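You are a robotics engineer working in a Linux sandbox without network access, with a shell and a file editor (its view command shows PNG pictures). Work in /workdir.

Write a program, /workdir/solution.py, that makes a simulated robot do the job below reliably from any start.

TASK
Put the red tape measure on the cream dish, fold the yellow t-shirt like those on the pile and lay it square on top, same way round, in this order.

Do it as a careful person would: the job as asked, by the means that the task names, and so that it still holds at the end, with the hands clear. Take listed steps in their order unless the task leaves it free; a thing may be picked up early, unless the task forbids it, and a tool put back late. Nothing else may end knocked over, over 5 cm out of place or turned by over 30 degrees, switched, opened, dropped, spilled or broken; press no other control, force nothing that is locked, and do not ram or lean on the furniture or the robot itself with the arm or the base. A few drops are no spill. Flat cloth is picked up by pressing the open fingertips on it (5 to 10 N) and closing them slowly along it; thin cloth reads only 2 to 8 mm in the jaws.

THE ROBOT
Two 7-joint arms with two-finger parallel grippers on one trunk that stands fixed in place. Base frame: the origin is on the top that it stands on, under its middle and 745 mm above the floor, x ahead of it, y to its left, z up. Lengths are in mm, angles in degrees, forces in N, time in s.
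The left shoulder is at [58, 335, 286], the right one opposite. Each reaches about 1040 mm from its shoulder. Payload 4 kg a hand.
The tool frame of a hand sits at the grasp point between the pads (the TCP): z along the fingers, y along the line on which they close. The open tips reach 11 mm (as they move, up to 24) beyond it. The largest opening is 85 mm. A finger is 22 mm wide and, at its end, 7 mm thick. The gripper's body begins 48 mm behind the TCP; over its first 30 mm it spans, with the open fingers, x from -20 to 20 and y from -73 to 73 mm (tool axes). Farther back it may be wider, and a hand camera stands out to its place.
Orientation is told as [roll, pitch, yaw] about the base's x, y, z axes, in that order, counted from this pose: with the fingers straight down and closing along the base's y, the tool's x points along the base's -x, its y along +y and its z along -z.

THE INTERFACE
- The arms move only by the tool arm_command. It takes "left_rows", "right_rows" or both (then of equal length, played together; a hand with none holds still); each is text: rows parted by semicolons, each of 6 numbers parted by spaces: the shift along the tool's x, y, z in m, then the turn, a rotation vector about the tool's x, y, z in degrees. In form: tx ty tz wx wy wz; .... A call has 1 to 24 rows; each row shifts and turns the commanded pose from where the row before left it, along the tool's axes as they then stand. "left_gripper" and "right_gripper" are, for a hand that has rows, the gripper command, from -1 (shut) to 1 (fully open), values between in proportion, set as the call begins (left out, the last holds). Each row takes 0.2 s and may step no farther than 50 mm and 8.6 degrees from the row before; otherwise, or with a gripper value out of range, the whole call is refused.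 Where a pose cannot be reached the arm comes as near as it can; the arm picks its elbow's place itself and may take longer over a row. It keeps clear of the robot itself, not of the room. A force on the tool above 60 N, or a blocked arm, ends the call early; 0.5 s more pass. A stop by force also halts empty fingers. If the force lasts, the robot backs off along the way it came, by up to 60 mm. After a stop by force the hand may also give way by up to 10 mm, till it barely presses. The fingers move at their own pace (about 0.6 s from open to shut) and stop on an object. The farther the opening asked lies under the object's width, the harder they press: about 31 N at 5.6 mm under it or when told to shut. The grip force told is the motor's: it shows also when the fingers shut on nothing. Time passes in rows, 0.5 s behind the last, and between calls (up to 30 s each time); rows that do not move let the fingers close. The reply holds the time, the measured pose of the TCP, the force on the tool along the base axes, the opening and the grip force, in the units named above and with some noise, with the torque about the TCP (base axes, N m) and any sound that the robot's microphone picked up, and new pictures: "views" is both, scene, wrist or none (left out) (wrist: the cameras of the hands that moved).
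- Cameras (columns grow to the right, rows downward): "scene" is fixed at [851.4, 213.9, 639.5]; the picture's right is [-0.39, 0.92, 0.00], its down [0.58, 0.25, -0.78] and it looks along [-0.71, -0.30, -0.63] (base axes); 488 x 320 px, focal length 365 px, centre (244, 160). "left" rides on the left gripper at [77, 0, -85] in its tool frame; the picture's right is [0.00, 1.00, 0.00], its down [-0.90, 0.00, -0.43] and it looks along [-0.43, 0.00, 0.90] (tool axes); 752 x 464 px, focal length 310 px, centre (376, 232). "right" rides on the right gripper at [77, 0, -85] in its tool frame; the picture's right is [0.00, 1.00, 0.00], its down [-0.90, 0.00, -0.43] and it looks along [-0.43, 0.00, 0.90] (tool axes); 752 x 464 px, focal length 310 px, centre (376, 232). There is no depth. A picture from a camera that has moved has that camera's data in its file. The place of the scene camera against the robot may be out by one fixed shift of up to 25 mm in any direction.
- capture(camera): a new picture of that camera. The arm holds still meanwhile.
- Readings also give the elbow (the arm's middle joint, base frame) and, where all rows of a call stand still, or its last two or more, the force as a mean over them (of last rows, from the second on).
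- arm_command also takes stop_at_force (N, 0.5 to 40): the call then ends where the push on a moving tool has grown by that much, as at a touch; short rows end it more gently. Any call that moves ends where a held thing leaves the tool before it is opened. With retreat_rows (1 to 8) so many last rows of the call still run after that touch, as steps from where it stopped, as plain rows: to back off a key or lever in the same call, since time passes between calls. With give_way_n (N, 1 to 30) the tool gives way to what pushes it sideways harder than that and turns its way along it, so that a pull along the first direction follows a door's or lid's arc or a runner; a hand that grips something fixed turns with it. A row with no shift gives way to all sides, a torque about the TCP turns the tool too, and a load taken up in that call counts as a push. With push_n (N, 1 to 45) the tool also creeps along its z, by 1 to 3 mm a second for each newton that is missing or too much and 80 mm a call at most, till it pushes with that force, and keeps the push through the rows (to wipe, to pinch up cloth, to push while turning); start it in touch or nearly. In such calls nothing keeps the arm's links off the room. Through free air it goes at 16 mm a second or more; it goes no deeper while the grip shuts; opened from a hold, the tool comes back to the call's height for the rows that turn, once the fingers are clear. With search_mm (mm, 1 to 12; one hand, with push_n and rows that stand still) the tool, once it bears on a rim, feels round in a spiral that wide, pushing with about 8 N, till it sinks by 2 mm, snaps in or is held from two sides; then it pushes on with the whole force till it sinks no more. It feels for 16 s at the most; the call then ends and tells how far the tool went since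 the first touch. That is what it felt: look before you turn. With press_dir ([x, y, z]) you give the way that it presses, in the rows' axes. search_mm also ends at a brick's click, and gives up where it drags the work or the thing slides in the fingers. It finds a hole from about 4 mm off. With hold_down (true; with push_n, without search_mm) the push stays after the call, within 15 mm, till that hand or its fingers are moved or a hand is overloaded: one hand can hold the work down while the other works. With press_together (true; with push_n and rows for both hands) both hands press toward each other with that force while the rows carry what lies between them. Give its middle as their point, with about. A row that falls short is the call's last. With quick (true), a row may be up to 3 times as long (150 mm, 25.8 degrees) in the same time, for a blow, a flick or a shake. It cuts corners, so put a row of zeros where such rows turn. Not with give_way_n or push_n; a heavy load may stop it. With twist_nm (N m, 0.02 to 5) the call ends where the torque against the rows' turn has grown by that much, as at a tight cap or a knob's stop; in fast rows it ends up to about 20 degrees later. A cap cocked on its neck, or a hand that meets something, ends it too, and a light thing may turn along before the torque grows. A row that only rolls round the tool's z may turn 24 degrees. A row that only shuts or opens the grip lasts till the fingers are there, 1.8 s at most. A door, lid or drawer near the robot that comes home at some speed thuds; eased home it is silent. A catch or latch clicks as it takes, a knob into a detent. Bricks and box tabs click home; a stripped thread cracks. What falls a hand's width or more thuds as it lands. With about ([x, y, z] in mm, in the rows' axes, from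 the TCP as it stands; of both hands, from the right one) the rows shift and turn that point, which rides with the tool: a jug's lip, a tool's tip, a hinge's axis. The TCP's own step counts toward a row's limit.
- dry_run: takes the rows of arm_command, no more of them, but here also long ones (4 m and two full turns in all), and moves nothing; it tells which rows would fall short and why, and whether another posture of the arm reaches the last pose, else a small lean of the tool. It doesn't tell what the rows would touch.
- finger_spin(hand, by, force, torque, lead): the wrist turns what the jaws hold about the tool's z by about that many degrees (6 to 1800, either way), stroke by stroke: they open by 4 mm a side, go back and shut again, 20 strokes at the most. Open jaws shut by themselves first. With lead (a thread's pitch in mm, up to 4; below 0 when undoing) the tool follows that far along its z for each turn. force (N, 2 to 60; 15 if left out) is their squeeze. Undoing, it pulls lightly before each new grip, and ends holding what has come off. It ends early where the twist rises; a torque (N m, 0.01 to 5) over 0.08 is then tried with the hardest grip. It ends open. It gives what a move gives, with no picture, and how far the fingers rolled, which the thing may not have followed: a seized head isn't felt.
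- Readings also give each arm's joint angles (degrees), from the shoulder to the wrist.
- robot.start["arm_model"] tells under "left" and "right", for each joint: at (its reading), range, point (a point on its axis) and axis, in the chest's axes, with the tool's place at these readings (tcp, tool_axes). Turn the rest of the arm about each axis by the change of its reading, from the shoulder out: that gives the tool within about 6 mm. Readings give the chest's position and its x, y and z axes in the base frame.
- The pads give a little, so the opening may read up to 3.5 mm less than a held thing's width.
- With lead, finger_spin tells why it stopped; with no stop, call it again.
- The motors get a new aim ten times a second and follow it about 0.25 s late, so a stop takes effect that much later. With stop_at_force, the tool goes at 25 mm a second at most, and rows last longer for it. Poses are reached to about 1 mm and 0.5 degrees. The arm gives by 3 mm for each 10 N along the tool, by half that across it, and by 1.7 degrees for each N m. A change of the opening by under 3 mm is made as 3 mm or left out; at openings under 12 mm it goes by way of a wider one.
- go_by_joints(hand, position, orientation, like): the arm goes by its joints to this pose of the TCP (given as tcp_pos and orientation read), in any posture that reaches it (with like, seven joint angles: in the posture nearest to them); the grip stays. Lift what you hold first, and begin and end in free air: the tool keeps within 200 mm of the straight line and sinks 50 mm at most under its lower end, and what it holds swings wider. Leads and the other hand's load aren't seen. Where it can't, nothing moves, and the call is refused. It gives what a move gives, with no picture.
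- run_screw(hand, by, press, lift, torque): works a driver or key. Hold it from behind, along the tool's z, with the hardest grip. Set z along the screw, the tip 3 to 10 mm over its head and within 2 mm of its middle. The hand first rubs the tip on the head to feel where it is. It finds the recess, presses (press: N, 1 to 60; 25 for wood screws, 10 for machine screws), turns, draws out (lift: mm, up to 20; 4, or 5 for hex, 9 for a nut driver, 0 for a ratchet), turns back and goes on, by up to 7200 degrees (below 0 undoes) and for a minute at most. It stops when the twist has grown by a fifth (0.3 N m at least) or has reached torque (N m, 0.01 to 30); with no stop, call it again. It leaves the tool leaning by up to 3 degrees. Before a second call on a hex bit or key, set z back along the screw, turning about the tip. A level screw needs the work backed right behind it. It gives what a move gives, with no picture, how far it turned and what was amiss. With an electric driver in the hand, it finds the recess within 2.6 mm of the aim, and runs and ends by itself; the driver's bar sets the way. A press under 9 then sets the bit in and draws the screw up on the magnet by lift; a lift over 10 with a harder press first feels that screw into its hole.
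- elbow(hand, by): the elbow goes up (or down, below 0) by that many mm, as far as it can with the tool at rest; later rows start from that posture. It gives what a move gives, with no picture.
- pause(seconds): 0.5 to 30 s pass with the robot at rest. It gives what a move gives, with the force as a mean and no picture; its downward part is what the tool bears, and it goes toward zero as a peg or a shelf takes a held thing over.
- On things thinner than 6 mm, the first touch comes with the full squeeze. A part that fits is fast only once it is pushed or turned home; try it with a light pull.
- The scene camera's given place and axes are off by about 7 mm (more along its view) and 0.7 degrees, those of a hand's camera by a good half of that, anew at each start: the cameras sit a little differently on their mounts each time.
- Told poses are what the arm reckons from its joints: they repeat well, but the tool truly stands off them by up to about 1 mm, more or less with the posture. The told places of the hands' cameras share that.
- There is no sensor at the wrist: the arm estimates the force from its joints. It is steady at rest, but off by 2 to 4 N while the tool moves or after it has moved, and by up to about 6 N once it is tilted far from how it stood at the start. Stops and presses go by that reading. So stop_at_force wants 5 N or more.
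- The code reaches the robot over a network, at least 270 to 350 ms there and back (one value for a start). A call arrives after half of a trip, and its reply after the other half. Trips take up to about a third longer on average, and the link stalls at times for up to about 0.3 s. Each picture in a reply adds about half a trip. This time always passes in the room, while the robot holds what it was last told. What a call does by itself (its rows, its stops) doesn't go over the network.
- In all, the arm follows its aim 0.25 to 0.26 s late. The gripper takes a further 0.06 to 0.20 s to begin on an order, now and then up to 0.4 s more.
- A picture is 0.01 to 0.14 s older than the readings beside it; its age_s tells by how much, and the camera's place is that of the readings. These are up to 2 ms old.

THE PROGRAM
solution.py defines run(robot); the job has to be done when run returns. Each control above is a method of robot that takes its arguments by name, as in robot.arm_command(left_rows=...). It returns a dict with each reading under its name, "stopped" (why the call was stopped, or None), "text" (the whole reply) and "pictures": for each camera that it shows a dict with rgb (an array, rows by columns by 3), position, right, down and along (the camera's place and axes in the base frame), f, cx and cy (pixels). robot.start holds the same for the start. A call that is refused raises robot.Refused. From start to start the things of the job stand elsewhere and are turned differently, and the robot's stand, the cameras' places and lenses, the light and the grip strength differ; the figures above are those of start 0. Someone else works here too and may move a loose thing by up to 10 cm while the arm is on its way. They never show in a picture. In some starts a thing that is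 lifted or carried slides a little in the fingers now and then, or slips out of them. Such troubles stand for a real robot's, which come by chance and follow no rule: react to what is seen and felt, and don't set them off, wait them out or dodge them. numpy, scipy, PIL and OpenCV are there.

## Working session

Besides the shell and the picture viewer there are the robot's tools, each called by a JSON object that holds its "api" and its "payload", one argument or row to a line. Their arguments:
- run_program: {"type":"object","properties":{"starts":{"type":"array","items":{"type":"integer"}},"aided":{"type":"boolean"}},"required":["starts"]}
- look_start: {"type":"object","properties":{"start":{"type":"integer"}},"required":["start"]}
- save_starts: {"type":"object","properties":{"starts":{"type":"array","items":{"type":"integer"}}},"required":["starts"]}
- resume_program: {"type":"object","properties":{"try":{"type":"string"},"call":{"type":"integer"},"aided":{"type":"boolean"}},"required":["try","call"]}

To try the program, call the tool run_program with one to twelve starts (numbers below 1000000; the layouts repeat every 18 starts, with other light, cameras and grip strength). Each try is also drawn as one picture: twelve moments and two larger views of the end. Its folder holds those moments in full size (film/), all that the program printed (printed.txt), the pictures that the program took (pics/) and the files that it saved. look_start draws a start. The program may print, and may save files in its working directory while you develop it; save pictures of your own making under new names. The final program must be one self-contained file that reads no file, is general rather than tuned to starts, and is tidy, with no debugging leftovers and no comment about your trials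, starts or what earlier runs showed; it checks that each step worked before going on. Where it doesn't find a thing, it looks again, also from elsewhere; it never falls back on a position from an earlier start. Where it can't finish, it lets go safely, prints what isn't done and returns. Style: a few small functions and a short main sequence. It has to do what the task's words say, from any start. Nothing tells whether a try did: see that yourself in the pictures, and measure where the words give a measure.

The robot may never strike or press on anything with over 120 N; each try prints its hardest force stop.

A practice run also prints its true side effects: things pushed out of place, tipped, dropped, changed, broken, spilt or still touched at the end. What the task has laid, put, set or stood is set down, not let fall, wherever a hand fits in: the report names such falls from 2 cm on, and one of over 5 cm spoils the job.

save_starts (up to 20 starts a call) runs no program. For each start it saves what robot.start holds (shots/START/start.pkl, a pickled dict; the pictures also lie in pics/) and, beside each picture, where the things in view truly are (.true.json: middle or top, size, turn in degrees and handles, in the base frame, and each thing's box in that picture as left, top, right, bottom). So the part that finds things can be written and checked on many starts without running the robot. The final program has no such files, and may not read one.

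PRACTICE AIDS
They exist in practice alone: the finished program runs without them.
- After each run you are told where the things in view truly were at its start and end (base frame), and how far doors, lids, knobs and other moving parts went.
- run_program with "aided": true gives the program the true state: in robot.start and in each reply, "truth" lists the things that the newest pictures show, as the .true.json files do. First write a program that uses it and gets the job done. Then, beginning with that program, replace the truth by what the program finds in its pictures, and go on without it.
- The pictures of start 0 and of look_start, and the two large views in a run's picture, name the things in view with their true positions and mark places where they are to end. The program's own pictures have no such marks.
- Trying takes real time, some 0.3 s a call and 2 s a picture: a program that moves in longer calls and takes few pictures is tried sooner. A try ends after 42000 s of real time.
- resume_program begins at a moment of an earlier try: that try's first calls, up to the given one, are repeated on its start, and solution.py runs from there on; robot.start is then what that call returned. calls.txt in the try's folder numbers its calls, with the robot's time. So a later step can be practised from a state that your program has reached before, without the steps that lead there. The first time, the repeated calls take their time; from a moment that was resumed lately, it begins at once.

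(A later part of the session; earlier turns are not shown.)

```bash
cd /workdir && sed -n 1,520p solution.py
```

```text
"""Put the tape measure on the dish, then fold the t-shirt and lay it on the pile.

Lengths are in mm and angles in degrees. A garment's frame is (x, y, heading): its origin lies
midway between the collar's tips, its own y runs from there to the hem, along the heading.
"""
from collections import namedtuple
from contextlib import suppress
from itertools import product

import cv2
import numpy as np
from numpy.linalg import norm
from scipy.fft import dctn, idctn
from scipy.spatial import ConvexHull, cKDTree
from scipy.spatial.transform import Rotation

HANDS = ("left", "right")
LEFT, RIGHT = 0, 1
SIDE = (1, -1)
SHOULDERS = np.array([(60.0, 332.0, 290.0), (60.0, -332.0, 290.0)])
UPPER_ARM, FOREARM, TCP_TO_TIPS, WIDE_OPEN = 420.8, 314.4, 24.0, 85
FINGERS_DOWN = np.diag([-1.0, 1.0, -1.0])
FEET = [(0, 0, 45), (60, 332, 60), (60, -332, 60)]  # the trunk and the arms' bases: x, y, radius

HALF_WIDTH, FOLDED_LENGTH, PILE_HEIGHT = 90, 216, 55
DISH_RADIUS, DISH_HEIGHT, TAPE_RADIUS, TAPE_HEIGHT = 56, 23, 26, 20
HEM_HALF, LENGTH = 157, 425
CUFF, ROCK = (243, 112), (34, 160)  # a sleeve's tip, and the red rock in the print
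NECK = [(0, 12), (50, 0), (62, 15)]
OPEN_SIDE = NECK + [(128, 45), CUFF, (197, 183), (HEM_HALF, 173), (HEM_HALF, LENGTH)]
FOLDED_SIDE = NECK + [(HALF_WIDTH, 28), (HALF_WIDTH, LENGTH)]
PACKET_SIDE = NECK + [(HALF_WIDTH, 28), (HALF_WIDTH, FOLDED_LENGTH)]


class Setback(Exception):
    """A step did not work; the program looks again and goes on from what it finds."""


# ---------------------------------------------------------------- plane geometry

def vec(angle):
    return np.stack([np.cos(np.radians(angle)), np.sin(np.radians(angle))], -1)


def heading(v):
    return np.degrees(np.arctan2(v[..., 1], v[..., 0]))


def unit(v):
    return v / (norm(v, axis=-1, keepdims=True) + 1e-9)


def wrap(angle, period=360):
    return (angle + period / 2) % period - period / 2


def place(frame, points):
    """Points of a frame, in base coordinates."""
    points, turn = np.asarray(points, float), frame[..., 2]
    return frame[..., :2] + points[..., :1] * vec(turn - 90) + points[..., 1:] * vec(turn)


def local(frame, points):
    """Base coordinates, in a frame."""
    offset, turn = points[..., :2] - frame[..., :2], frame[..., 2]
    return np.stack([(offset * vec(turn - 90)).sum(-1), (offset * vec(turn)).sum(-1)], -1)


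def shifted(frame, point, turn=0):
    return np.array([*place(frame, point), frame[2] + turn])


def resample(polygon, step):
    ring = np.vstack([polygon, polygon[:1]])
    run_length = np.r_[0, np.cumsum(norm(np.diff(ring, axis=0), axis=1))]
    at = np.arange(0, run_length[-1], step)
    return np.stack([np.interp(at, run_length, ring[:, i]) for i in range(2)], 1)


def garment(plus_side, minus_side):
    return np.vstack([plus_side, np.array(minus_side[:0:-1]) * [-1.0, 1.0]])


def area(polygon):
    return cv2.contourArea(polygon.astype(np.float32))


def centroid(polygon):
    moments = cv2.moments(polygon.astype(np.float32))
    return np.array([moments["m10"], moments["m01"]]) / moments["m00"]


def depth_in(polygon, point):
    return cv2.pointPolygonTest(polygon.astype(np.float32), (float(point[0]), float(point[1])), True)


def pointing_out(outline, index):
    """That point of the outline, as a frame that points out of it."""
    tip = outline[index]
    return np.array([*tip, heading(tip - outline[norm(outline - tip, axis=1) < 50].mean(0))])


def corner(outline, direction):
    return pointing_out(outline, np.argmax(outline @ vec(direction)))


def edge_near(outline, grip):
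    """The grip, moved along its heading on to the outline."""
    across, out = local(grip, outline).T
    merit = np.where(np.hypot(2 * across, out) < 40, out - 3 * np.abs(across), -np.inf)
    if np.isinf(merit).all():
        raise Setback("the cloth's edge is not where it was")
    return shifted(grip, (0, out[merit.argmax()]))


def lack(shortfall):
    return np.maximum(shortfall, 0) ** 2 / 100


def minimise(cost, start, step, halvings):
    """Pattern search; cost takes many candidates at once."""
    moves = np.array(list(product(*((0, -size, size) if size else (0,) for size in step))), float)
    while halvings:
        costs = cost(start + moves)
        start = start + moves[costs.argmin()]
        if costs.argmin() == 0:
            moves, halvings = moves / 2, halvings - 1
    return start, costs[0]


def fit(table, outline, shape, headings):
    """The frame that lays the shape best on the outline, and the share of both that then agrees."""
    seen, model = table.inside(resample(outline, 5)), resample(shape, 2)
    tree, fits = cKDTree(model), []
    for start in headings:
        frame = np.array([0.0, 0.0, start])
        frame[:2] = centroid(outline) - place(frame, centroid(shape))
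        for scale in np.geomspace(60, 10, 50):
            gap, nearest = tree.query(local(frame, seen))
            weight = 1 / (1 + (gap / scale) ** 2) ** 2
            weight /= weight.sum()
            middle, pairs = weight @ seen, model[nearest]
            spread = (pairs - weight @ pairs).T @ ((seen - middle) * weight[:, None])
            frame[2] = 90 + np.degrees(np.arctan2(spread[0, 1] - spread[1, 0], np.trace(spread)))
            frame[:2] += middle - place(frame, weight @ pairs)
        back_gap = cKDTree(seen).query(table.inside(place(frame, model)))[0]
        fits.append((frame, min(np.mean(gap < 19), np.mean(back_gap < 19)) - gap.mean() / 1000))
    return max(fits, key=lambda found: found[1])


# ---------------------------------------------------------------- pictures

def disc(radius):
    return cv2.getStructuringElement(cv2.MORPH_ELLIPSE, (2 * radius + 1, 2 * radius + 1))


def grown(mask, radius):
    return cv2.dilate(mask.astype(np.uint8), disc(radius)) > 0


def rings(mask):
    """The rim of each patch of the mask, as indices."""
    contours = cv2.findContours(mask.astype(np.uint8), cv2.RETR_EXTERNAL, cv2.CHAIN_APPROX_NONE)[0]
    return [tuple(contour[:, 0, ::-1].T) for contour in contours]


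def unshaded(image):
    """The image rebuilt from its sharp edges alone, which takes soft shadows out."""
    across, down = np.diff(image, axis=1, append=image[:, -1:]), np.diff(image, axis=0, append=image[-1:])
    sharp = grown(np.hypot(across, down) > 0.06, 1)
    source = np.diff(across * sharp, axis=1, prepend=0) + np.diff(down * sharp, axis=0, prepend=0)
    rows, columns = (2 * np.cos(np.pi * np.arange(n) / n) - 2 for n in image.shape)
    laplace = rows[:, None] + columns
    laplace[0, 0] = 1
    return idctn(dctn(source) / laplace)


def past_fingers(shape):
    """The pixels of a hand's camera that the open fingers do not hide."""
    half = np.array([(2, 2), (2, 385), (100, 345), (170, 312), (228, 268), (290, 268), (290, 350), (268, 415)])
    polygon = np.vstack([half, (half * [-1, 1] + [shape[1] - 1, 0])[::-1]])
    return cv2.fillPoly(np.zeros(shape, np.uint8), [polygon.astype(np.int32)], 1) > 0


class View:
    """A picture from a hand's camera, with heights counted from the table."""

    def __init__(self, picture, hand, table):
        self.hand, self.table, self.position = hand, table, np.array(picture["position"])
        self.axes = np.array([picture["right"], picture["down"], picture["along"]])
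        self.focal, self.centre = picture["f"], np.array([picture["cx"], picture["cy"]]) - 0.5
        self.rgb = picture["rgb"]
        red, green, blue = cv2.split(np.log(cv2.GaussianBlur(self.rgb.astype(np.float32), (0, 0), 1.3) + 3))
        self.redness, self.yellowness = red - green, green - blue
        self.paleness, self.cloth = blue, unshaded(2 * green - blue)
        self.ground = self.at_height(np.dstack(np.indices(red.shape)[::-1]), 0)
        self.clear = past_fingers(red.shape)

    @property
    def eye(self):
        return self.position + self.table.camera_shifts[self.hand] @ self.axes - [0, 0, self.table.z]

    def at_height(self, pixels, height):
        rays = (pixels - self.centre) / self.focal @ self.axes[:2] + self.axes[2]
        return self.eye[:2] + rays[..., :2] * (height - self.eye[2]) / np.minimum(rays[..., 2:], -0.01)

    def sample(self, image, points, height=0):
        """The image's values at a grid of places, and 0 where they are out of view."""
        ahead = (points - self.eye[:2]) @ self.axes[:, :2].T + (height - self.eye[2]) * self.axes[:, 2]
        pixels = self.centre + self.focal * ahead[..., :2] / np.maximum(ahead[..., 2:], 1)
        return cv2.remap(image.astype(np.float32), pixels.astype(np.float32), None, cv2.INTER_LINEAR)

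    def slant(self, points):
        return norm(points[..., :2] - self.eye[:2], axis=-1) / self.eye[2]

    def on_table(self):
        return self.clear & (self.table.margin(self.ground) > 3)

    def wood(self, image, percentile):
        """The image's value on the bare top."""
        warmth = (self.redness + self.yellowness) * self.on_table() * (self.rgb[..., 0] > 40)
        warm = warmth > np.clip(np.percentile(warmth, 99) / 4, 0.2, 0.4)
        return np.percentile(image[warm], percentile) if warm.any() else np.inf

    def blobs(self, mask, height, least_area):
        """For each patch of the mask on the table: its outline at that height, and its pixels."""
        mask = cv2.morphologyEx((mask & self.on_table()).astype(np.uint8), cv2.MORPH_OPEN, disc(2))
        for contour in cv2.findContours(mask, cv2.RETR_EXTERNAL, cv2.CHAIN_APPROX_NONE)[0]:
            outline = self.at_height(contour[:, 0], height)
            if area(outline) > least_area:
                yield outline, cv2.drawContours(np.zeros_like(mask), [contour], 0, 1, -1) > 0

    def red(self):
        """The pixels of the tape measure, and of the red rock printed on the shirts' fronts."""
        redder, yellower = (image - self.wood(image, 30) for image in (self.redness, self.yellowness))
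        return (redder > np.maximum(0.4, yellower / 2)) & self.on_table()

    def rock(self, cloth):
        """The pixels of a shirt that belong to the rock in its print."""
        return cloth & (self.redness > np.median(self.redness[cloth]) + 0.33)

    def cloths(self, height=4):
        """The yellow garments, as blobs."""
        level, red = self.cloth - self.wood(self.cloth, 12), grown(self.red(), 4)
        for _, inside in self.blobs((level > 0.55) & (self.yellowness > 0.55), height, 2500):
            around = grown(inside, 3)
            ring = grown(inside, 14) & ~around & self.on_table()
            wood = np.median(level[ring]) if ring.any() else 0
            cut = wood + min((np.median(level[inside]) - wood) / 2, 0.7)
            yellow = self.yellowness > 0.6 * np.median(self.yellowness[inside])
            hull = inside.astype(np.uint8)
            cv2.fillConvexPoly(hull, cv2.convexHull(cv2.findNonZero(hull)), 1)
            yield from self.blobs(around & yellow & (level > cut) | red & (hull > 0), height, 2500)

    def rounds(self, image, radius, height, least_step):
        """The middle of the round thing of that size, if there is one, at whose rim the image steps down all around."""
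        cell, band = 2.0, 7
        grid = self.eye[:2] + np.dstack(np.mgrid[-500:500:cell, -500:500:cell])
        plan, offsets = self.sample(image, grid, height), cell * np.dstack(np.mgrid[-34:35, -34:35])
        rim, sectors, steps = norm(offsets, axis=-1) - radius, heading(offsets) % 360 // 30, []
        for sector in range(12):
            inner, outer = ((sectors == sector) & (np.abs(rim - side * band / 2) < band / 2) for side in (-1, 1))
            steps.append(cv2.filter2D(plan, -1, inner / inner.sum() - outer / outer.sum()))
        whole = ~grown(self.sample(self.clear, grid, height) < 0.5, int(radius / cell)) & (self.table.margin(grid) > 0)
        free = clearance(grid, FEET + self.table.things.get("pile", [])) > radius - 10
        step = np.sort(steps, 0)[1:7].mean(0) * whole * free
        return [grid[step == step.max()][0]] if step.max() > least_step else []

    def tapes(self):
        tint = self.redness + (self.paleness - self.yellowness.clip(max=0.7)) / 4
        return self.rounds(tint, TAPE_RADIUS, TAPE_HEIGHT - 5, 0.15)

    def dishes(self):
        return self.rounds(self.paleness, DISH_RADIUS, DISH_HEIGHT - 1, 0.33)

    def piles(self):
        """Each folded shirt that lies face up: its middle, and the heading away from its collar."""
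        for outline, inside in self.cloths(PILE_HEIGHT - 8):
            rock = np.argwhere(self.rock(inside))[:, ::-1]
            if len(rock) > 30 and 25000 < area(outline) < 70000:
                to_rock = heading(self.at_height(rock, PILE_HEIGHT).mean(0) - centroid(outline))
                frame, agreement = fit(self.table, outline, garment(PACKET_SIDE, PACKET_SIDE), to_rock + (25, 45, 65))
                if agreement > 0.5:
                    yield shifted(frame, (0, FOLDED_LENGTH / 2))


class Chart:
    """A plan of the cloth on the table; each cell is taken from the view that sees it most steeply."""

    def __init__(self, table):
        self.grid = np.dstack(np.mgrid[-200:1000:2.0, -900:900:2.0])
        self.beside_pile = clearance(self.grid, table.things["pile"]) > 12
        self.slant = np.where(table.margin(self.grid) > 3, np.inf, 0)
        self.cloth, self.print = np.zeros((2, *self.slant.shape), np.uint8)

    def add(self, view, height):
        cloth, rock = np.zeros((2, *view.clear.shape), bool)
        for _, inside in view.cloths():
            cloth |= inside
            rock |= view.rock(inside)
        slant = view.slant(self.grid)
        better = (view.sample(view.clear, self.grid, height) > 0.9) & (slant < np.minimum(self.slant, 0.9))
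        self.slant[better] = slant[better]
        for plan, mask in ((self.cloth, cloth), (self.print, rock)):
            plan[better] = (self.beside_pile & (view.sample(mask, self.grid, height) > 0.5))[better]

    def garment_near(self, spot):
        """Its outline, those points of it that border on what was not seen, and whether its print shows."""
        cloth = cv2.morphologyEx(self.cloth, cv2.MORPH_OPEN, disc(2))
        large = [ring for ring in rings(cloth) if area(self.grid[ring]) > 12000]
        if not large:
            return None, [], False
        ring = max(large, key=lambda ring: depth_in(self.grid[ring], spot))
        return self.grid[ring], self.grid[ring][grown(self.slant == np.inf, 2)[ring]], self.print.sum() > 100


# ---------------------------------------------------------------- the table and the room on it

def clearance(points, discs):
    discs = np.array(discs, float)
    return (norm(points[..., None, :2] - discs[:, :2], axis=-1) - discs[:, 2]).min(-1)


def colour_steps(view, grid):
    """For each cell of the table's plane: the strength (to 1) and doubled direction of a step in colour."""
    red, green, blue = cv2.split(np.log(cv2.blur(cv2.medianBlur(view.rgb, 7).astype(np.float32), (3, 3)) + 6))
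    seen = ~grown(view.sample(view.clear, grid) < 0.5, 3)
    step = 0
    for channel in (green, 2 * (red - green), green - blue):
        along_x, along_y = np.gradient(cv2.GaussianBlur(view.sample(channel, grid), (0, 0), 0.8))
        step = step + (along_x + 1j * along_y) ** 2
    return seen * np.clip(np.abs(step) ** 0.5 / 0.03 - 1, 0, 1) * np.exp(1j * np.angle(step))


def beside_arm(shoulders, wrists, points):
    """How far the points lie from the lines between shoulders and wrists, seen from above."""
    arms, offsets = wrists - shoulders, points - shoulders
    along = np.clip((offsets * arms).sum(-1) / (arms ** 2 + 1).sum(-1), 0, 1)
    return norm(offsets - along[..., None] * arms, axis=-1)


def remoteness(hand, spots, sway=None, height=0):
    """How hard it is for a hand to work at these spots, upright or else leaning along the sway."""
    shifts = np.zeros(1) if sway is None else np.arange(-160, 161, 40)
    wrists = spots[..., None, :] + (0 if sway is None else shifts[:, None] * sway[..., None, :])
    reach = norm(wrists - SHOULDERS[hand, :2], axis=-1)
    trunk = lack(112 - beside_arm(SHOULDERS[hand, :2], wrists, 0)) + lack(70 - wrists[..., 0])
    arm = lack(262 - np.hypot(reach, height)) / 2 + lack(reach - 690) / 2 + trunk
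    return (arm + (shifts / 80) ** 2).min(-1) + 3 * lack(74 - clearance(spots, FEET))


def awkwardness(pairs, height=0):
    """How hard it is for the left and the right hand to work at these pairs of spots together."""
    others = pairs[..., ::-1, :]
    in_the_way = lack(140 - beside_arm(SHOULDERS[:, :2], pairs, others)).sum(-1)
    crossed = lack(10 + (norm(pairs - SHOULDERS[:, :2], axis=-1) - norm(others - SHOULDERS[:, :2], axis=-1)).sum(-1))
    line = unit(pairs - others)[..., 0, :]
    return in_the_way + crossed + sum(remoteness(hand, pairs[..., hand, :], line, height) for hand in (LEFT, RIGHT))


def outward_twists(pairs):
    """How far each wrist must turn from the middle of its range for its camera to face away from the other hand."""
    line = wrap(heading(pairs[..., LEFT, :] - pairs[..., RIGHT, :]) - 90)
    return 90 + SIDE * (line[..., None] - heading(pairs - SHOULDERS[:, :2]))


def handling(frames, holds, first_hands=(LEFT, RIGHT), height=0):
    """The awkwardness of a series of two-handed holds in each frame; first_hands may take the first spot of each."""
    pairs = place(frames[:, None, None], holds)
    return np.min([awkwardness(pairs[:, :, ::SIDE[hand]], height).sum(-1) for hand in first_hands], 0)


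class Table:
    """The top's height in the base frame, its edges as outward normals and distances, and what stands on it."""

    def __init__(self):
        self.z, self.normals, self.distances = -4.0, vec(np.arange(0, 360, 90)), np.full(4, 1200.0)
        self.things, self.camera_shifts = {"robot": FEET}, np.zeros((2, 3))

    def margin(self, points):
        return (self.distances - points @ self.normals.T).min(-1)

    def inside(self, points):
        return points[self.margin(points) > 7]

    def discs(self):
        return np.array([disc for discs in self.things.values() for disc in discs], float)

    def room(self, points):
        return np.minimum(self.margin(points), clearance(points, self.discs()))

    def spots(self, spacing):
        """Places all over the part of the top that the hands reach."""
        spots = np.array(list(product(range(30, 850, spacing), range(-750, 751, spacing))), float)
        return spots[(self.margin(spots) > 50) & (np.minimum(remoteness(LEFT, spots), remoteness(RIGHT, spots)) < 10)]

    def lookouts(self):
        return [spot for spot in np.array(list(product((250.0, 520.0), (0, 280, -280, 560, -560))))
                if self.margin(spot) > -50]

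    def crowding(self, frames, zone, may_overhang=False):
        """How far a convex zone of each frame runs into things or over the edge."""
        sides, discs = ConvexHull(zone).equations, self.discs()
        outside = (local(frames[:, None], discs) @ sides[:, :2].T + sides[:, 2]).max(-1)
        gaps = [(outside - discs[:, 2]).min(-1)]
        if not may_overhang:
            gaps.append(self.margin(place(frames[:, None], zone)).min(-1))
        return sum(lack(10 - gap) + lack(50 - gap) / 40 for gap in gaps)

    def best_site(self, cost):
        """The frame on the table with the least cost, and that cost."""
        spots = self.spots(40)
        frames = np.vstack([np.c_[spots - LENGTH / 2 * vec(turn), np.full(len(spots), turn)]
                            for turn in range(0, 360, 20)])
        starts = frames[np.argsort(cost(frames))[:8]]
        return min((minimise(cost, start, (16, 16, 6), 3) for start in starts), key=lambda found: found[1])

    def find_edges(self, views, shortest):
        """An edge is a long straight step in colour that two views put in the same place."""
        cell = 4.0
        grid = np.dstack(np.mgrid[-500:1100:cell, -1000:1000:cell])
        steps = np.array([colour_steps(view, grid) for view in views])
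        marked = (np.abs(steps) > 0.2).sum(0) >= 2
        points, steps = grid[marked], steps[:, marked]
        best = (0, self.normals, self.distances)
        for angle in np.arange(0, 90, 0.5):
            normals, distances, total = vec(angle + np.arange(0, 360, 90)), [], 0
            for normal in normals:
                agree = np.clip(4 * (steps / complex(*normal) ** 2).real - 3 * np.abs(steps), 0, 1)
                least = max(normal @ foot[:2] + foot[2] for foot in FEET) - 15
                edges = np.arange(least, least + 900, cell)
                length = cell * np.histogram(points @ normal, edges, weights=np.sort(agree, 0)[-2])[0]
                length = np.convolve(length, [0.25, 0.5, 0.25], "same")
                first = np.argmax(length > max(shortest, 0.6 * length.max()))
                peak = first + np.argmax(length[first:first + 4])
                distances.append(edges[peak] + cell / 2 if length[peak] > shortest else 1200.0)
                total += length[peak]
            best = max(best, (total, normals, np.array(distances)), key=lambda found: found[0])
        _, self.normals, self.distances = best

    def find_clutter(self, views):
        """Notes as an obstacle whatever else no view shows as plain wood."""
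        grid = np.dstack(np.mgrid[100:800:5.0, -800:800:5.0])
        contrast = np.full(grid.shape[:2], np.nan)
        for view in views:
            red = cv2.medianBlur(view.rgb, 5)[..., 0] + np.float32(6)
            seen = (view.sample(view.clear, grid, 30) > 0.9) & (view.slant(grid) < 1.5)
            ratio = cv2.dilate(red, disc(5)) / cv2.erode(red, disc(5))
            contrast[seen] = np.fmin(contrast, view.sample(ratio, grid, 30))[seen]
        for ring in rings((contrast > 1.42) & (self.margin(grid) > 25) & (clearance(grid, self.discs()) > 45)):
            if area(grid[ring]) > 900:
                self.things.setdefault("clutter", []).extend((*spot, 20) for spot in resample(grid[ring], 40))


# ---------------------------------------------------------------- the arms

# The robot's shape as balls (x, y, z, radius): a hand in its own axes from the fingertips, and what is fixed.
HAND_BALLS = np.array([(0, 0, -15, 15), (0, 38, -85, 28), (0, -38, -85, 28), (70, 0, -120, 34),
                       (0, 0, -140, 48), (0, 0, -200, 52), (0, 0, -265, 54), (0, 0, -334, 60)], float)
FIXED_BALLS = np.array([(0, 0, z, 48 if z < 100 else 43) for z in range(20, 900, 40)] +
                       [(60, y, z, 58 if z < 200 else 80) for y in (332, -332) for z in range(40, 300, 62)], float)
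ARM_RADII = np.r_[HAND_BALLS[:, 3], np.full(10, 60)]
WRIST, ELBOW = 7, 12
STILL = "0 0 0 0 0 0"
HARMLESS_STOPS = [("stop_at_force", "as much as"), ("push_n", "left the tool")]


def pose(spot, height, yaw, lean=(0, 0)):
    """Where the fingertips are, the yaw, and the way (in degrees) that the fingers point off the vertical."""
    return np.array([spot[0], spot[1], height, yaw, *lean], float)


def parked(hand, other=(0, 0), most=45):
    """Out of the way, and farther round the more the other hand comes over to this side."""
    swing = SIDE[hand] * np.clip(SIDE[hand] * other[1] / 6 - 10, 15, most)
    return pose(SHOULDERS[hand, :2] + 360 * vec(swing), 340, 180 + swing)


def easy_yaw(hand, spot, yaw, period=360):
    """The yaw, give or take whole periods, that is nearest to the middle of the wrist's range."""
    middle = heading(spot[:2] - SHOULDERS[hand, :2]) + 180
    return middle + wrap(yaw - middle, period)


def tool_axes(poses):
    lean = Rotation.from_rotvec(poses[:, 4:] @ [[0, -1, 0], [1, 0, 0]], degrees=True)
    return (lean * Rotation.from_euler("z", poses[:, 3:4], degrees=True)).as_matrix() @ FINGERS_DOWN


def overlap(balls, radii, others, other_radii):
    gaps = norm(balls[..., None, :] - others[..., None, :, :], axis=-1) - radii[:, None] - other_radii
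    return lack(-gaps.min((-1, -2)))


def arm_shape(hand, poses):
    """The arm's balls, elbow up, and by how much each pose overtaxes its joints or meets what is fixed."""
    axes = tool_axes(poses)
    balls = poses[:, None, :3] + HAND_BALLS[:, :3] @ axes.transpose(0, 2, 1)
    wrist = balls[:, -1] - SHOULDERS[hand]
    span, out = norm(wrist, axis=1), unit(wrist)
    along = np.minimum((UPPER_ARM ** 2 - FOREARM ** 2 + span ** 2) / (2 * span), UPPER_ARM)[:, None]
    elbow = along * out + np.sqrt(UPPER_ARM ** 2 - along ** 2) * unit([0, 0, 1] - out * out[:, 2:])
    forearm = np.einsum("ni,nij->nj", unit(wrist - elbow), axes)
    bend = np.degrees(np.arccos(forearm[:, 2]))
    twist = poses[:, 3] - heading(wrist) - 180
    twist = twist + wrap(heading(forearm) - twist)
    shares = np.arange(1, 6)[:, None] / 5
    links = np.hstack([wrist[:, None] + shares * (elbow - wrist)[:, None], (1 - shares) * elbow[:, None]])
    balls = np.hstack([balls, SHOULDERS[hand] + links])
    joints = lack(span - 712) + lack(262 - span) + lack(160 - norm(wrist[:, :2], axis=1)) + lack(-wrist[:, 0])
    joints += 16 * lack(bend - 110) + 4 * lack(18 - bend) + lack(np.abs(twist) - 140) / 4
    low = lack(HAND_BALLS[1:, 3] + 10 - balls[:, 1:len(HAND_BALLS), 2]).max(1)
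    return balls, joints + low + overlap(balls[:, :ELBOW], ARM_RADII[:ELBOW], FIXED_BALLS[:, :3], FIXED_BALLS[:, 3])


def strain(pairs):
    (left, left_strain), (right, right_strain) = arm_shape(LEFT, pairs[:, LEFT]), arm_shape(RIGHT, pairs[:, RIGHT])
    return left_strain + right_strain + overlap(left, ARM_RADII + 6, right, ARM_RADII + 6)
```

```bash
cd /workdir/dev && python3 un.py 052 3 0.55 270 274 277 && cp v.png v277.png && python3 un.py 052 6 0.95
```

```text
270 pile [-92  -1  93 220] end [-98   1  90 233] beyond pile 18 hands 0 0
274 pile [-95  -3  96 224] end [-98  -4  90 235] beyond pile 16 hands 0 0
277 pile [-92   0  93 220] end [-92  -3 102 235] beyond pile 20 hands 0 0
270 pile [-92  -1  93 220] end [-98   1  90 233] beyond pile 18 hands 0 0
271 pile [-92  -1  93 220] end [-95  -4  85 222] beyond pile 5 hands 0 0
272 pile [-92   1  93 219] end [-92 -10  90 224] beyond pile 10 hands 0 0
273 pile [-92   0  92 220] end [-98  -1  93 224] beyond pile 10 hands 0 0
274 pile [-95  -3  96 224] end [-98  -4  90 235] beyond pile 16 hands 0 0
275 pile [-92  -1  94 221] end [-91  -8  89 229] beyond pile 11 hands 0 0
276 pile [-93  -2  94 221] end [-90  -8  91 223] beyond pile 8 hands 0 0
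277 pile [-92   0  93 220] end [-92  -3 102 235] beyond pile 20 hands 0 0
278 pile [-93   0  93 220] end [-96 -10  90 217] beyond pile 11 hands 0 0
279 pile [-94  -2  95 222] end [-98 -14 100 220] beyond pile 15 hands 0 0
280 pile [-95  -3  95 223] end [-97 -16 104 225] beyond pile 18 hands 0 0
281 pile [-95  -3  95 224] end [-98 -14  88 218] beyond pile 14 hands 0 0
```

```bash
cd /workdir && sed -n 520,1040p solution.py
```

```text
def settle(pair, hands, first_leans):
    """The two poses with the given hands leant as little as lets the arms take them, and the cost of that."""
    def leant(leans):
        return np.dstack([np.broadcast_to(pair[:, :4], (len(leans), 2, 4)), leans.reshape(-1, 2, 2)])

    def cost(leans):
        change = leans.reshape(-1, 2, 2) - pair[:, 4:]
        one_finger_up = (change * vec(pair[:, 3] + 90)).sum(-1) ** 2 * 20 * np.exp(-pair[:, 2] / 25)
        return ((change ** 2).sum(-1) + one_finger_up).sum(-1) / 100 + 50 * strain(leant(leans))

    if strain(pair[None])[0] < 0.01:
        return pair, 0.0
    free = np.repeat([hand in hands for hand in (LEFT, RIGHT)], 2)
    leans, least = minimise(cost, np.where(free, first_leans.ravel(), pair[:, 4:].ravel()), 8 * free, 4)
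    return leant(leans[None])[0], least


def between(start, end, share, hands):
    """Part of the way from one pair of poses to another; if both hands move, the line between them turns evenly."""
    pair = start + share * (end - start)
    if len(hands) == 2:
        lines = np.array([start[LEFT, :2] - start[RIGHT, :2], end[LEFT, :2] - end[RIGHT, :2]])
        weights = np.array([1 - share, share])
        half = weights @ norm(lines, axis=1) / 2 * vec(90 + weights @ wrap(heading(lines) - 90))
        pair[:, :2] = pair[:, :2].mean(0) + [half, -half]
    return pair


def detour(start, end, hands):
    """Paths from one pair of poses to another that bow out in front of the trunk and the shoulders."""
    pairs = np.array([between(start, end, share, hands) for share in (0, 0.12, 0.35, 0.65, 0.88, 1)])
    limits = [stop[:, 0] + 4 * np.abs(pairs[..., 1] - stop[:, 1]) for stop in (start, end)]
    pairs[..., 0] = np.maximum(pairs[..., 0], np.min(limits, 0).clip(max=250))
    return {hand: pairs[:, hand] for hand in hands}


def part(paths, start, stop=None):
    return {hand: path[start:stop] for hand, path in paths.items()}


def keyframes(paths, others):
    """Each hand's poses, paired with the other hand's."""
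    count = len(next(iter(paths.values())))
    return np.stack([paths[hand] if hand in paths else [others[hand]] * count for hand in (LEFT, RIGHT)], 1)


def route(start, paths, step):
    """Pairs of poses along the paths, no farther apart than a row may step."""
    coarse = [start]
    for key in keyframes(paths, start):
        last = coarse[-1]
        key = settle(key, paths, last[:, 4:])[0]
        count = int(max(norm((key - last)[:, :3], axis=1).max() / step, np.abs(key - last)[:, 3].max() / 16)) + 1
        for share in np.arange(1, count) / count:
            pair = between(last, key, share, paths)
            coarse.append(settle(pair, paths, pair[:, 4:])[0])
        coarse.append(key)
    if strain(np.array(coarse))[2:].max(initial=0) > 6:
        raise Setback("the arms have no way there")
    fine = [start]
    for last, pair in zip(coarse, coarse[1:]):
        change = pair - last
        turn = Rotation.from_matrix(tool_axes(last).transpose(0, 2, 1) @ tool_axes(pair)).magnitude()
        count = int(max(norm(change[:, :3], axis=1).max() / 46, np.degrees(turn).max() / 8.3)) + 1
        fine += [last + change * share for share in np.arange(1, count + 1) / count]
    return np.array(fine)


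def rows(poses):
    axes = tool_axes(poses)
    shifts = np.einsum("ni,nij->nj", np.diff(poses[:, :3] - TCP_TO_TIPS * axes[:, :, 2], axis=0), axes[:-1])
    turns = Rotation.from_matrix(axes[:-1].transpose(0, 2, 1) @ axes[1:]).as_rotvec(degrees=True)
    return [" ".join(f"{value:.6f}" for value in row) for row in np.hstack([shifts / 1000, turns])]


class Arms:
    """Both arms. A path is a list of poses, and paths are given as {hand: path}."""

    def __init__(self, robot, table):
        self.robot, self.table, self.reading = robot, table, robot.start
        self.holding, self.misses = set(), 0
        self.poses = np.array([pose(self.read(hand, "tcp_pos"), 0, 0) for hand in (LEFT, RIGHT)])
        for hand in (LEFT, RIGHT):
            azimuth = heading(self.poses[hand, :2] - SHOULDERS[hand, :2])
            self.poses[hand, 3] = azimuth + 180 - SIDE[hand] * self.read(hand, "joint angles")[6]
        self.take(robot.start)

    def read(self, hand, name):
        return np.array(self.reading[f"{HANDS[hand]}_{name}"], float)

    def take(self, reading):
        self.reading = reading
        for hand in (LEFT, RIGHT):
            turn = Rotation.from_euler("xyz", self.read(hand, "orientation"), degrees=True)
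            fingers = turn.apply([0, 0, -1])
            lean = unit(fingers[:2]) * np.degrees(np.arctan2(norm(fingers[:2]), -fingers[2]))
            yaw = heading((Rotation.from_rotvec([-lean[1], lean[0], 0], degrees=True) * turn).apply([1, 0, 0]))
            tips = self.read(hand, "tcp_pos") + TCP_TO_TIPS * fingers
            last_yaw = self.poses[hand, 3]
            self.poses[hand] = pose(tips, tips[2] - self.table.z, last_yaw + wrap(yaw - last_yaw), lean)

    def send(self, hand_rows, opening=None, **options):
        for first in range(0, len(next(iter(hand_rows.values()))), 24):
            call = {f"{HANDS[hand]}_rows": ";".join(own[first:first + 24]) for hand, own in hand_rows.items()}
            if opening is not None and first == 0:
                call.update({f"{HANDS[hand]}_gripper": 2 * opening / WIDE_OPEN - 1 for hand in hand_rows})
            try:
                self.take(self.robot.arm_command(**call, **options))
            except self.robot.Refused as refusal:
                raise Setback(refusal) from refusal
            if any(self.read(hand, "gripper_width") < 0.7 for hand in self.holding):
                raise Setback("a hand has lost its hold")
            if self.reading["stopped"]:
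                if any(option in options and words in self.reading["stopped"] for option, words in HARMLESS_STOPS):
                    return
                raise Setback(self.reading["stopped"])
            if "out of reach" in self.reading["text"]:
                raise Setback("an arm fell short")

    def move(self, paths, opening=None, step=45, rest=0, **options):
        pairs = route(self.poses, paths, step)
        self.send({hand: rows(pairs[:, hand]) + [STILL] * rest for hand in paths}, opening, **options)

    def stay(self, hands, count, opening=None, **options):
        self.send({hand: [STILL] * count for hand in hands}, opening, **options)

    def raised(self, hand, height):
        return pose(self.poses[hand], height, self.poses[hand, 3])

    def unwind(self, hand):
        """Brings the elbow back up, and the shoulder's joints back where they have wound up against each other."""
        angles = self.read(hand, "joint angles")
        balls = arm_shape(hand, self.poses[[hand]])[0][0]
        if abs(angles[2]) > 50 or norm(self.read(hand, "elbow") - balls[ELBOW]) > 50:
            azimuth = heading(balls[WRIST] - SHOULDERS[hand])
            tilt = np.degrees((balls[ELBOW] - SHOULDERS[hand])[:2] @ vec(azimuth) / UPPER_ARM)
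            like = np.array([-SIDE[hand] * azimuth, tilt, 0, angles[3], 0, angles[5], angles[6]])
            here = {"position": self.read(hand, "tcp_pos").tolist(),
                    "orientation": self.read(hand, "orientation").tolist()}
            with suppress(self.robot.Refused):
                self.take(self.robot.go_by_joints(hand=HANDS[hand], like=like.tolist(), **here))

    def easiest(self, options):
        """Of several sets of paths, the one that needs the least leaning and travel."""
        def cost(paths):
            first = next(iter(paths.values()))[0]
            keys = keyframes(paths, [self.poses[hand] if hand in self.holding else parked(hand, first)
                                     for hand in (LEFT, RIGHT)])
            keys = keys[np.unique(np.linspace(0, len(keys) - 1, 5).round().astype(int))]
            travel = sum(norm((keys[0, hand] - self.poses[hand])[:4] * [1, 1, 1, 3]) for hand in paths)
            twist = np.abs(keys[..., 3] - heading(keys[..., :2] - SHOULDERS[:, :2]) - 180)[:, list(paths)].max(0)
            leaning = sum(settle(key, paths, key[:, 4:])[1] * (1 if key[:, 2].min() > 0 else 3) for key in keys)
            nearness = lack(230 - norm(keys[:, LEFT, :2] - keys[:, RIGHT, :2], axis=1).min()) / 20
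            return leaning + nearness + travel / 2000 + sum(twist / 300 + lack(twist - 100))
        return min(options, key=cost)

    def approach(self, poses, opening=WIDE_OPEN):
        """Brings empty hands to poses in free air, and an idle hand out of their way."""
        empty = [hand for hand in (LEFT, RIGHT) if hand not in self.holding]
        start, end = self.poses.copy(), self.poses.copy()
        for hand in empty:
            start[hand] = self.raised(hand, max(start[hand, 2], 130))
            end[hand] = poses[hand] if hand in poses else parked(hand, *poses.values())
        paths = detour(start, end, empty)
        swing = np.abs(heading(end[:, :2] - SHOULDERS[:, :2]) - heading(start[:, :2] - SHOULDERS[:, :2])).max()
        for leg in np.split(np.arange(6), [3, 4][:int(swing // 40)]):
            self.move({hand: path[leg] for hand, path in paths.items()}, opening)
            for hand in empty:
                self.unwind(hand)

    def view(self, hand):
        return View(self.robot.capture(camera=HANDS[hand])["pictures"][HANDS[hand]], hand, self.table)

    def look(self, spot, height=330):
        """A view of the spot from straight above, or from as near to that as the robot's own body allows."""
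        spot = np.array(spot[:2], float)
        while clearance(spot, FEET) < 95 or spot[0] < 90:
            spot[0] += 10
        options = [{hand: [pose(spot, height, easy_yaw(hand, spot, yaw))]}
                   for hand in (LEFT, RIGHT) if hand not in self.holding for yaw in range(0, 360, 45)]
        (hand, path), = self.easiest(options).items()
        self.approach({hand: path[0]})
        return self.view(hand)


# ---------------------------------------------------------------- handling cloth
# A grip is a frame on the cloth's edge that points out of the cloth.

HOVER, PRESS, TIP_BITE = 190, 9, 32
# A stroke's stations: how far on and how far up.
EDGE_STROKE = ((18, 4), (40, 15), (45, 100))
FLAP_STROKE, FLAP_OPENING = ((10, 20), (50, 19), (80, 13), (84, 100)), 48


def pinch_pose(grip, bite):
    return pose(place(grip, (0, -bite)), 0, grip[2] + 90)


def roomy(table, grip, bite):
    """The grip on a tip of cloth, swung round the inner finger until the outer one has room on the table."""
    swung = {turn: shifted(shifted(grip, (0, -bite), turn), (0, bite)) for turn in (0, 25, -25, 50, -50, 75, -75)}
    return swung[max(swung, key=lambda turn: min(table.room(place(swung[turn], (0, 20))), 50) - abs(turn) / 20)]


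def half_turns(paths):
    """The paths with each hand either way round, turning as little as it can against the line between the hands."""
    paths = {hand: np.array(path) for hand, path in paths.items()}
    line = wrap(heading(paths[LEFT] - paths[RIGHT]) - 90) if len(paths) == 2 else 0
    for hand, path in paths.items():
        path[:, 3] = line + np.unwrap(path[:, 3] - line, period=180)
    choices = [[path + pose((0, 0), 0, easy_yaw(hand, path.mean(0), path[:, 3].mean() + turn) - path[:, 3].mean())
                for turn in (0, 180)]
               for hand, path in paths.items()]
    return [dict(zip(paths, choice)) for choice in product(*choices)]


def beside_pile(table, outlines):
    points = np.vstack([np.empty((0, 2)), *outlines])
    points = points[clearance(points, table.things["pile"]) > 20]
    if not len(points):
        raise Setback("no cloth under the hand")
    return points


def sight(arms, grips, yaws, height):
    """The grips, moved to where each hand's own camera finds the edge; farther in near the trunk or after a miss."""
    arms.approach({hand: pose(grip, HOVER, yaws[hand]) for hand, grip in grips.items()})
    edges = {hand: edge_near(beside_pile(arms.table, [outline for outline, _ in arms.view(hand).cloths(height)]), grip)
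             for hand, grip in grips.items()}
    return {hand: shifted(edge, (0, np.clip(clearance(edge, FEET) - 72, -14, -6 * min(arms.misses, 2))))
            for hand, edge in edges.items()}


def pinch(arms, grips, yaws, bite, thickness=2, brush=0):
    """One finger pins the cloth while the other slides up to it over the table and takes all its layers.

    Coming down, the inner finger can brush a raised edge outward, so that it ends between the two.
    """
    def jaws(hand, width, height=0):
        tilt = -vec(grips[hand][2]) * min(np.degrees(np.arctan2(thickness, width + 7)), 2.5 * thickness)
        spot = place(grips[hand], (0, width / 2 - bite - min(brush, height)))
        return pose(spot, thickness / 2 + height, yaws[hand], tilt)

    spare = np.clip(min(arms.table.room(grip[:2]) for grip in grips.values()) - 16, 9, 20)
    widths = np.r_[np.linspace(min(bite + spare, 83), 26, 2 + (bite > 27)), 0]
    shut = keyframes({hand: [jaws(hand, thickness)] for hand in grips}, arms.poses)[0]
    leans = settle(shut, grips, shut[:, 4:])[0] - shut
    arms.move({hand: [jaws(hand, widths[0], height) + leans[hand] for height in (90, 28, 14, 7, 1)]
               for hand in grips}, widths[0])
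    arms.stay(grips, 3, push_n=PRESS)
    for wider, width in zip(widths, widths[1:]):
        steps = {hand: arms.poses[hand] + np.linspace(0, jaws(hand, max(width, thickness)) - jaws(hand, wider), 2)
                 for hand in grips}
        arms.send({hand: rows(step) + [STILL] for hand, step in steps.items()}, width, push_n=PRESS)
    arms.holding.update(grips)
    if any(arms.read(hand, "gripper_width") < 0.7 for hand in grips):
        arms.misses += 1
        raise Setback("the fingers shut on nothing")
    arms.misses = 0


def grasp(arms, grips, paths, bite, thickness=2, brush=0, fixed=False):
    """Pinches the cloth with the hands turned to suit the paths that follow, and returns those paths."""
    paths = arms.easiest(half_turns({hand: [pinch_pose(grip, bite), *paths[hand]] for hand, grip in grips.items()}))
    yaws = {hand: path[0, 3] for hand, path in paths.items()}
    edges = sight(arms, grips, yaws, thickness + 3)
    taken = grips if fixed else edges
    pinch(arms, taken, yaws, bite, thickness, brush)
    fading = np.linspace(1, 0, len(next(iter(paths.values()))))[:, None] ** 2
    return {hand: (path + fading * pose(taken[hand] - grips[hand], 0, 0))[1:] for hand, path in paths.items()}


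def within_reach(paths, anchor):
    """The paths, drawn toward the anchor station wherever a hand would lean too far; the hands keep their gap."""
    def lean_cost(hand, station):
        far_aside = parked(1 - hand, (0, -1000 * SIDE[hand]), 80)
        upright = keyframes({hand: [pose(station, station[2], station[3])]}, [far_aside] * 2)
        return settle(upright[0], [hand], np.zeros(4))[1]

    keys = np.stack(list(paths.values()), 1)
    for key in keys:
        gap = norm((key[0] - key[-1])[:2])
        for hand, own, other, goal in zip(paths, key, key[::-1], keys[anchor]):
            while norm((goal - own)[:2]) > 10 and lean_cost(hand, own) > 25:
                own[:2] += 5 * unit((goal - own)[:2])
                other[:2] = own[:2] + gap * unit((other - own)[:2])
    return dict(zip(paths, keys.transpose(1, 0, 2)))


def lay(arms, paths, way=None, stroke=EDGE_STROKE, opening=None):
    """Carries the held cloth along the paths, lets go at their end and strokes down what stood between the fingers."""
    arms.move(paths, step=36)
    arms.holding.clear()
    arms.stay(paths, 1, 28)
    strokes = {}
    for hand, path in paths.items():
        here, onward = arms.poses[hand], vec(heading(path[-1] - path[-3]) if way is None else way)
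        strokes.update(within_reach({hand: [here + pose(out * onward, up, 0) for out, up in ((0, 0), *stroke)]}, 0))
    try:
        arms.move(part(strokes, 1), opening)
    except Setback:
        let_go(arms)


def share_out(grips, paths, first_hands=(LEFT, RIGHT)):
    """Two grips and their paths, each given to the hand that it suits."""
    spots = np.stack([np.vstack([grip[:2], np.array(path)[:, :2]]) for grip, path in zip(grips, paths)], 1)
    first = min(first_hands, key=lambda hand: awkwardness(spots[:, ::SIDE[hand]]).sum())
    return dict(zip((first, 1 - first), grips)), dict(zip((first, 1 - first), paths))


def sweep(frame, across, hang, slack=0):
    """The path that lays hanging cloth out behind a hand, as far as the frame's x axis and back by the slack."""
    stations = ((hang + 70, hang + 25), (hang - 20, hang - 55), (0, 20 + slack) if slack else (62, 22), (slack, 6))
    return [pose(place(frame, (across, -back)), height, frame[2] + 90) for back, height in stations]


def arc(start, end, yaw, rise, top):
    """The path that turns a flap over from one spot to another."""
    half = (end - start) / 2
    return [pose(start + half * (1 - np.cos(angle)), 3 + rise * norm(half) * np.sin(angle) + top * min(angle, 1), yaw)
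            for angle in np.linspace(0, np.pi, 15)[1:]]


def let_go(arms):
    """Sets down whatever is held, where there is room if it hangs, and lifts the hands clear."""
    hands = [hand for hand in arms.holding if arms.read(hand, "gripper_width") > 0.7]
    arms.holding.clear()
    with suppress(Setback):
        if hands and arms.poses[hands, 2].max() > 150:
            spots = arms.table.spots(30)
            spot = spots[np.argmax(arms.table.room(spots) - sum(remoteness(hand, spots) for hand in hands))]
            shift = pose(spot - arms.poses[hands, :2].mean(0), 0, 0)
            arms.move({hand: [arms.raised(hand, 420) + shift if hand in hands else parked(hand, spot)]
                       for hand in (LEFT, RIGHT)})
        if hands:
            arms.move({hand: [arms.raised(hand, min(arms.poses[hand, 2], 90))] for hand in hands})
            arms.move({hand: [arms.raised(hand, min(arms.poses[hand, 2], 20))] for hand in hands}, stop_at_force=6)
    for hand in np.argsort(-arms.poses[:, 2]):
        with suppress(Setback):
            arms.move({hand: [arms.poses[hand] + pose((0, 0), 4, 0)]})
            arms.stay([hand], 1, min(WIDE_OPEN, arms.read(hand, "gripper_width") + 25))
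            rise = max(20, 150 - arms.poses[hand, 2])
            arms.move({hand: [arms.poses[hand] + pose(aside, rise, 0) for aside in ((0, 0), (40, 50 * SIDE[hand]))]})


# ---------------------------------------------------------------- finding things

OUT_OF_GLARE = 240


class Job:
    """What is known of the room."""

    def __init__(self, robot):
        self.table = Table()
        self.arms = Arms(robot, self.table)
        self.views, self.stages = [], []
        self.dish = self.home = self.parking = self.pile = self.shirt = None
        self.plus_hand = LEFT  # the hand on the +x side of the shirt as it lies face down


def locate(job, finder, name, hints=()):
    """The finder's result from above: at the hints, where the survey saw it, then anywhere on the table."""
    def seen_from(spot):
        view = job.arms.look(spot)
        return sorted(finder(view), key=view.slant)

    sightings = [(view.slant(found), found) for view in job.views for found in finder(view)]
    sightings = [found for _, found in sorted(sightings, key=lambda sighting: sighting[0])]
    for spot in (*hints, *sightings[:3], *job.table.lookouts()):
        for _ in range(3):
            found = seen_from(spot) or seen_from(spot[:2] - (0, np.copysign(OUT_OF_GLARE, spot[1])))
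            if not found:
                break
            if norm(found[0][:2] - spot[:2]) < 20:
                return found[0]
            spot = found[0]
    raise Setback(f"the {name} was not found")


def locate_dish(job, *hints):
    job.dish = locate(job, View.dishes, "dish", hints)
    job.table.things["dish"] = [(*job.dish, DISH_RADIUS)]


def locate_pile(job, *hints):
    job.pile = shifted(locate(job, View.piles, "pile", hints), (0, -FOLDED_LENGTH / 2))
    job.table.things["pile"] = [(*place(job.pile, spot), 58) for spot in product((-42, 42), (55, 112, 170))]
    sides = place(job.pile, [(-HALF_WIDTH, 100), (HALF_WIDTH, 100)])
    reaches = [norm(sides[::order] - SHOULDERS[:, :2], axis=1) for order in SIDE]
    job.plus_hand = min((LEFT, RIGHT), key=lambda hand: (reaches[hand] ** 4).sum())


def locate_shirt(job):
    """Begins with the yellowest thing that the survey saw off the pile."""
    blobs = [(np.median(view.yellowness[inside]), centroid(outline))
             for view in job.views for outline, inside in view.cloths(25)
             if area(outline) > 10000 and clearance(centroid(outline), job.table.things["pile"]) > 60]
    spot = max(blobs, key=lambda blob: blob[0], default=(0, job.table.spots(100).mean(0)))[1]
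    examine(job, np.array([*spot, 0]), [(0, 0)])


def feel_table(job):
    arms, spots = job.arms, job.table.spots(30)
    merit = np.minimum(job.table.room(spots), 110) - remoteness(LEFT, spots) - norm(spots - (380, 200), axis=1) / 20
    spot = spots[merit.argmax()]
    yaw = easy_yaw(LEFT, spot, 180)
    arms.approach({LEFT: pose(spot, 130, yaw)}, 40)
    arms.move({LEFT: [pose(spot, height, yaw) for height in (60, 35)]})
    arms.move({LEFT: [pose(spot, -20, yaw)]}, step=3, stop_at_force=6)
    arms.stay([LEFT], 6, push_n=6)
    if abs(arms.poses[LEFT, 2]) > 17:
        raise Setback("the fingers did not come down on the bare top")
    job.table.z += arms.poses[LEFT, 2]
    arms.take(arms.reading)


def calibrate(job, hand, tape):
    """Finds how the hand's camera sits on its mount: turned by half a turn, it must see a thing in the same place."""
    finder, thing = min((View.dishes, job.dish), (View.tapes, tape), key=lambda option: remoteness(hand, option[1]))
    axes, found = [], []
    for turn in (90, -90):
        job.arms.approach({hand: pose(thing, 240, heading(thing - SHOULDERS[hand, :2]) + 180 + turn)})
        view = job.arms.view(hand)
        axes.append(view.axes[:, :2].T)
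        found += [spot for spot in finder(view) if norm(spot - thing) < 30]
    if len(found) == 2:
        job.table.camera_shifts[hand] += np.linalg.pinv(axes[0] - axes[1]) @ (found[1] - found[0])


def survey(job):
    job.views.clear()
    for spot, yaw in (((380, 300), 180), ((340, 270), 265), ((420, 250), 95), ((330, 150), 150)):
        job.arms.approach({hand: pose((spot[0], spot[1] * SIDE[hand]), 410, 180 + (yaw - 180) * SIDE[hand])
                           for hand in (LEFT, RIGHT)})
        for hand in (LEFT, RIGHT):
            job.views.append(job.arms.view(hand))
    for shortest in (200, 300):  # a side of the pile can pass for a short edge
        job.table.find_edges(job.views, shortest)
        if any(list(view.piles()) for view in job.views):
            break
    locate_pile(job)
    locate_dish(job)
    tape = locate(job, View.tapes, "tape measure")
    locate_shirt(job)
    middle, radius = cv2.minEnclosingCircle(job.shirt.outline.astype(np.float32))
    job.table.things.update(shirt=[(*middle, radius - 10)], tape=[(*tape, TAPE_RADIUS)])
    job.table.find_clutter(job.views)
    feel_table(job)
    for hand in (LEFT, RIGHT):
        calibrate(job, hand, tape)
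    del job.table.things["tape"]
    return True


# ---------------------------------------------------------------- the tape measure and the dish

PUSH_FROM = 72


def hover_over(job, hand, finder, thing, offset, yaw):
    """Holds the hand over a thing, at that offset, and returns where its own camera sees the thing."""
    job.arms.approach({hand: pose(thing + offset, HOVER, yaw)})
    seen = min(finder(job.arms.view(hand)), key=lambda found: norm(found - thing), default=None)
    if seen is None or norm(seen - thing) > 20:
        raise Setback("a thing is not where it was")
    return seen


def move_tape(job, tape):
    arms = job.arms
    options = [{hand: [pose(spot, 5, easy_yaw(hand, (tape + job.dish) / 2, yaw)) for spot in (tape, job.dish)]}
               for hand in (LEFT, RIGHT) for yaw in range(0, 360, 30)]
    (hand, (pick, drop)), = arms.easiest(options).items()
    pick[:2] = hover_over(job, hand, View.tapes, tape, 0, pick[3])
    cloth = job.table.things["pile"] + job.table.things.get("shirt", [])
    lift = 45 if clearance(np.linspace(tape, job.dish, 20), cloth).min() > TAPE_RADIUS else 90
    arms.move({hand: [pose(pick, height, pick[3]) for height in (70, 42, 30)]}, 80)
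    arms.move({hand: [pose(pick, 4, pick[3])]}, stop_at_force=8)
    if arms.poses[hand, 2] > 12:
        raise Setback("the fingers came down on something")
    arms.stay([hand], 2, 40)
    if not 45 < arms.read(hand, "gripper_width") < 64:
        raise Setback("the tape measure was missed")
    arms.holding.add(hand)
    arms.move({hand: [pose(pick, lift, pick[3]), pose(drop, lift, drop[3]), pose(drop, 38, drop[3])]}, step=30)
    arms.move({hand: [pose(drop, 3, drop[3])]}, step=3, stop_at_force=5)
    if arms.poses[hand, 2] > DISH_HEIGHT - 1:
        arms.move({hand: [pose(drop, lift, drop[3]), pose(pick, lift, pick[3]), pose(pick, 38, pick[3])]}, step=30)
        arms.move({hand: [pose(pick, 3, pick[3])]}, step=3, stop_at_force=5)
    arms.holding.clear()
    arms.stay([hand], 1, 66)


def locate_tape(job):
    """Finds the dish anew, and looks there first."""
    locate_dish(job, job.dish)
    return locate(job, View.tapes, "tape measure", job.arms.look(job.dish).tapes())


def tape_is_on_dish(job):
    return norm(locate_tape(job) - job.dish) < DISH_RADIUS - TAPE_RADIUS


def put_tape_on_dish(job):
    tape = locate_tape(job)
    if norm(tape - job.dish) < DISH_RADIUS - TAPE_RADIUS - 8:
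        job.table.things.pop("shirt", None)
        return True
    move_tape(job, tape)


def slide_dish(job, goal):
    """Pushes the dish over the table, with its rim between the open fingers."""
    arms = job.arms
    locate_dish(job, job.dish)
    if norm(goal - job.dish) < 18:
        return True
    way = unit(goal - job.dish)
```

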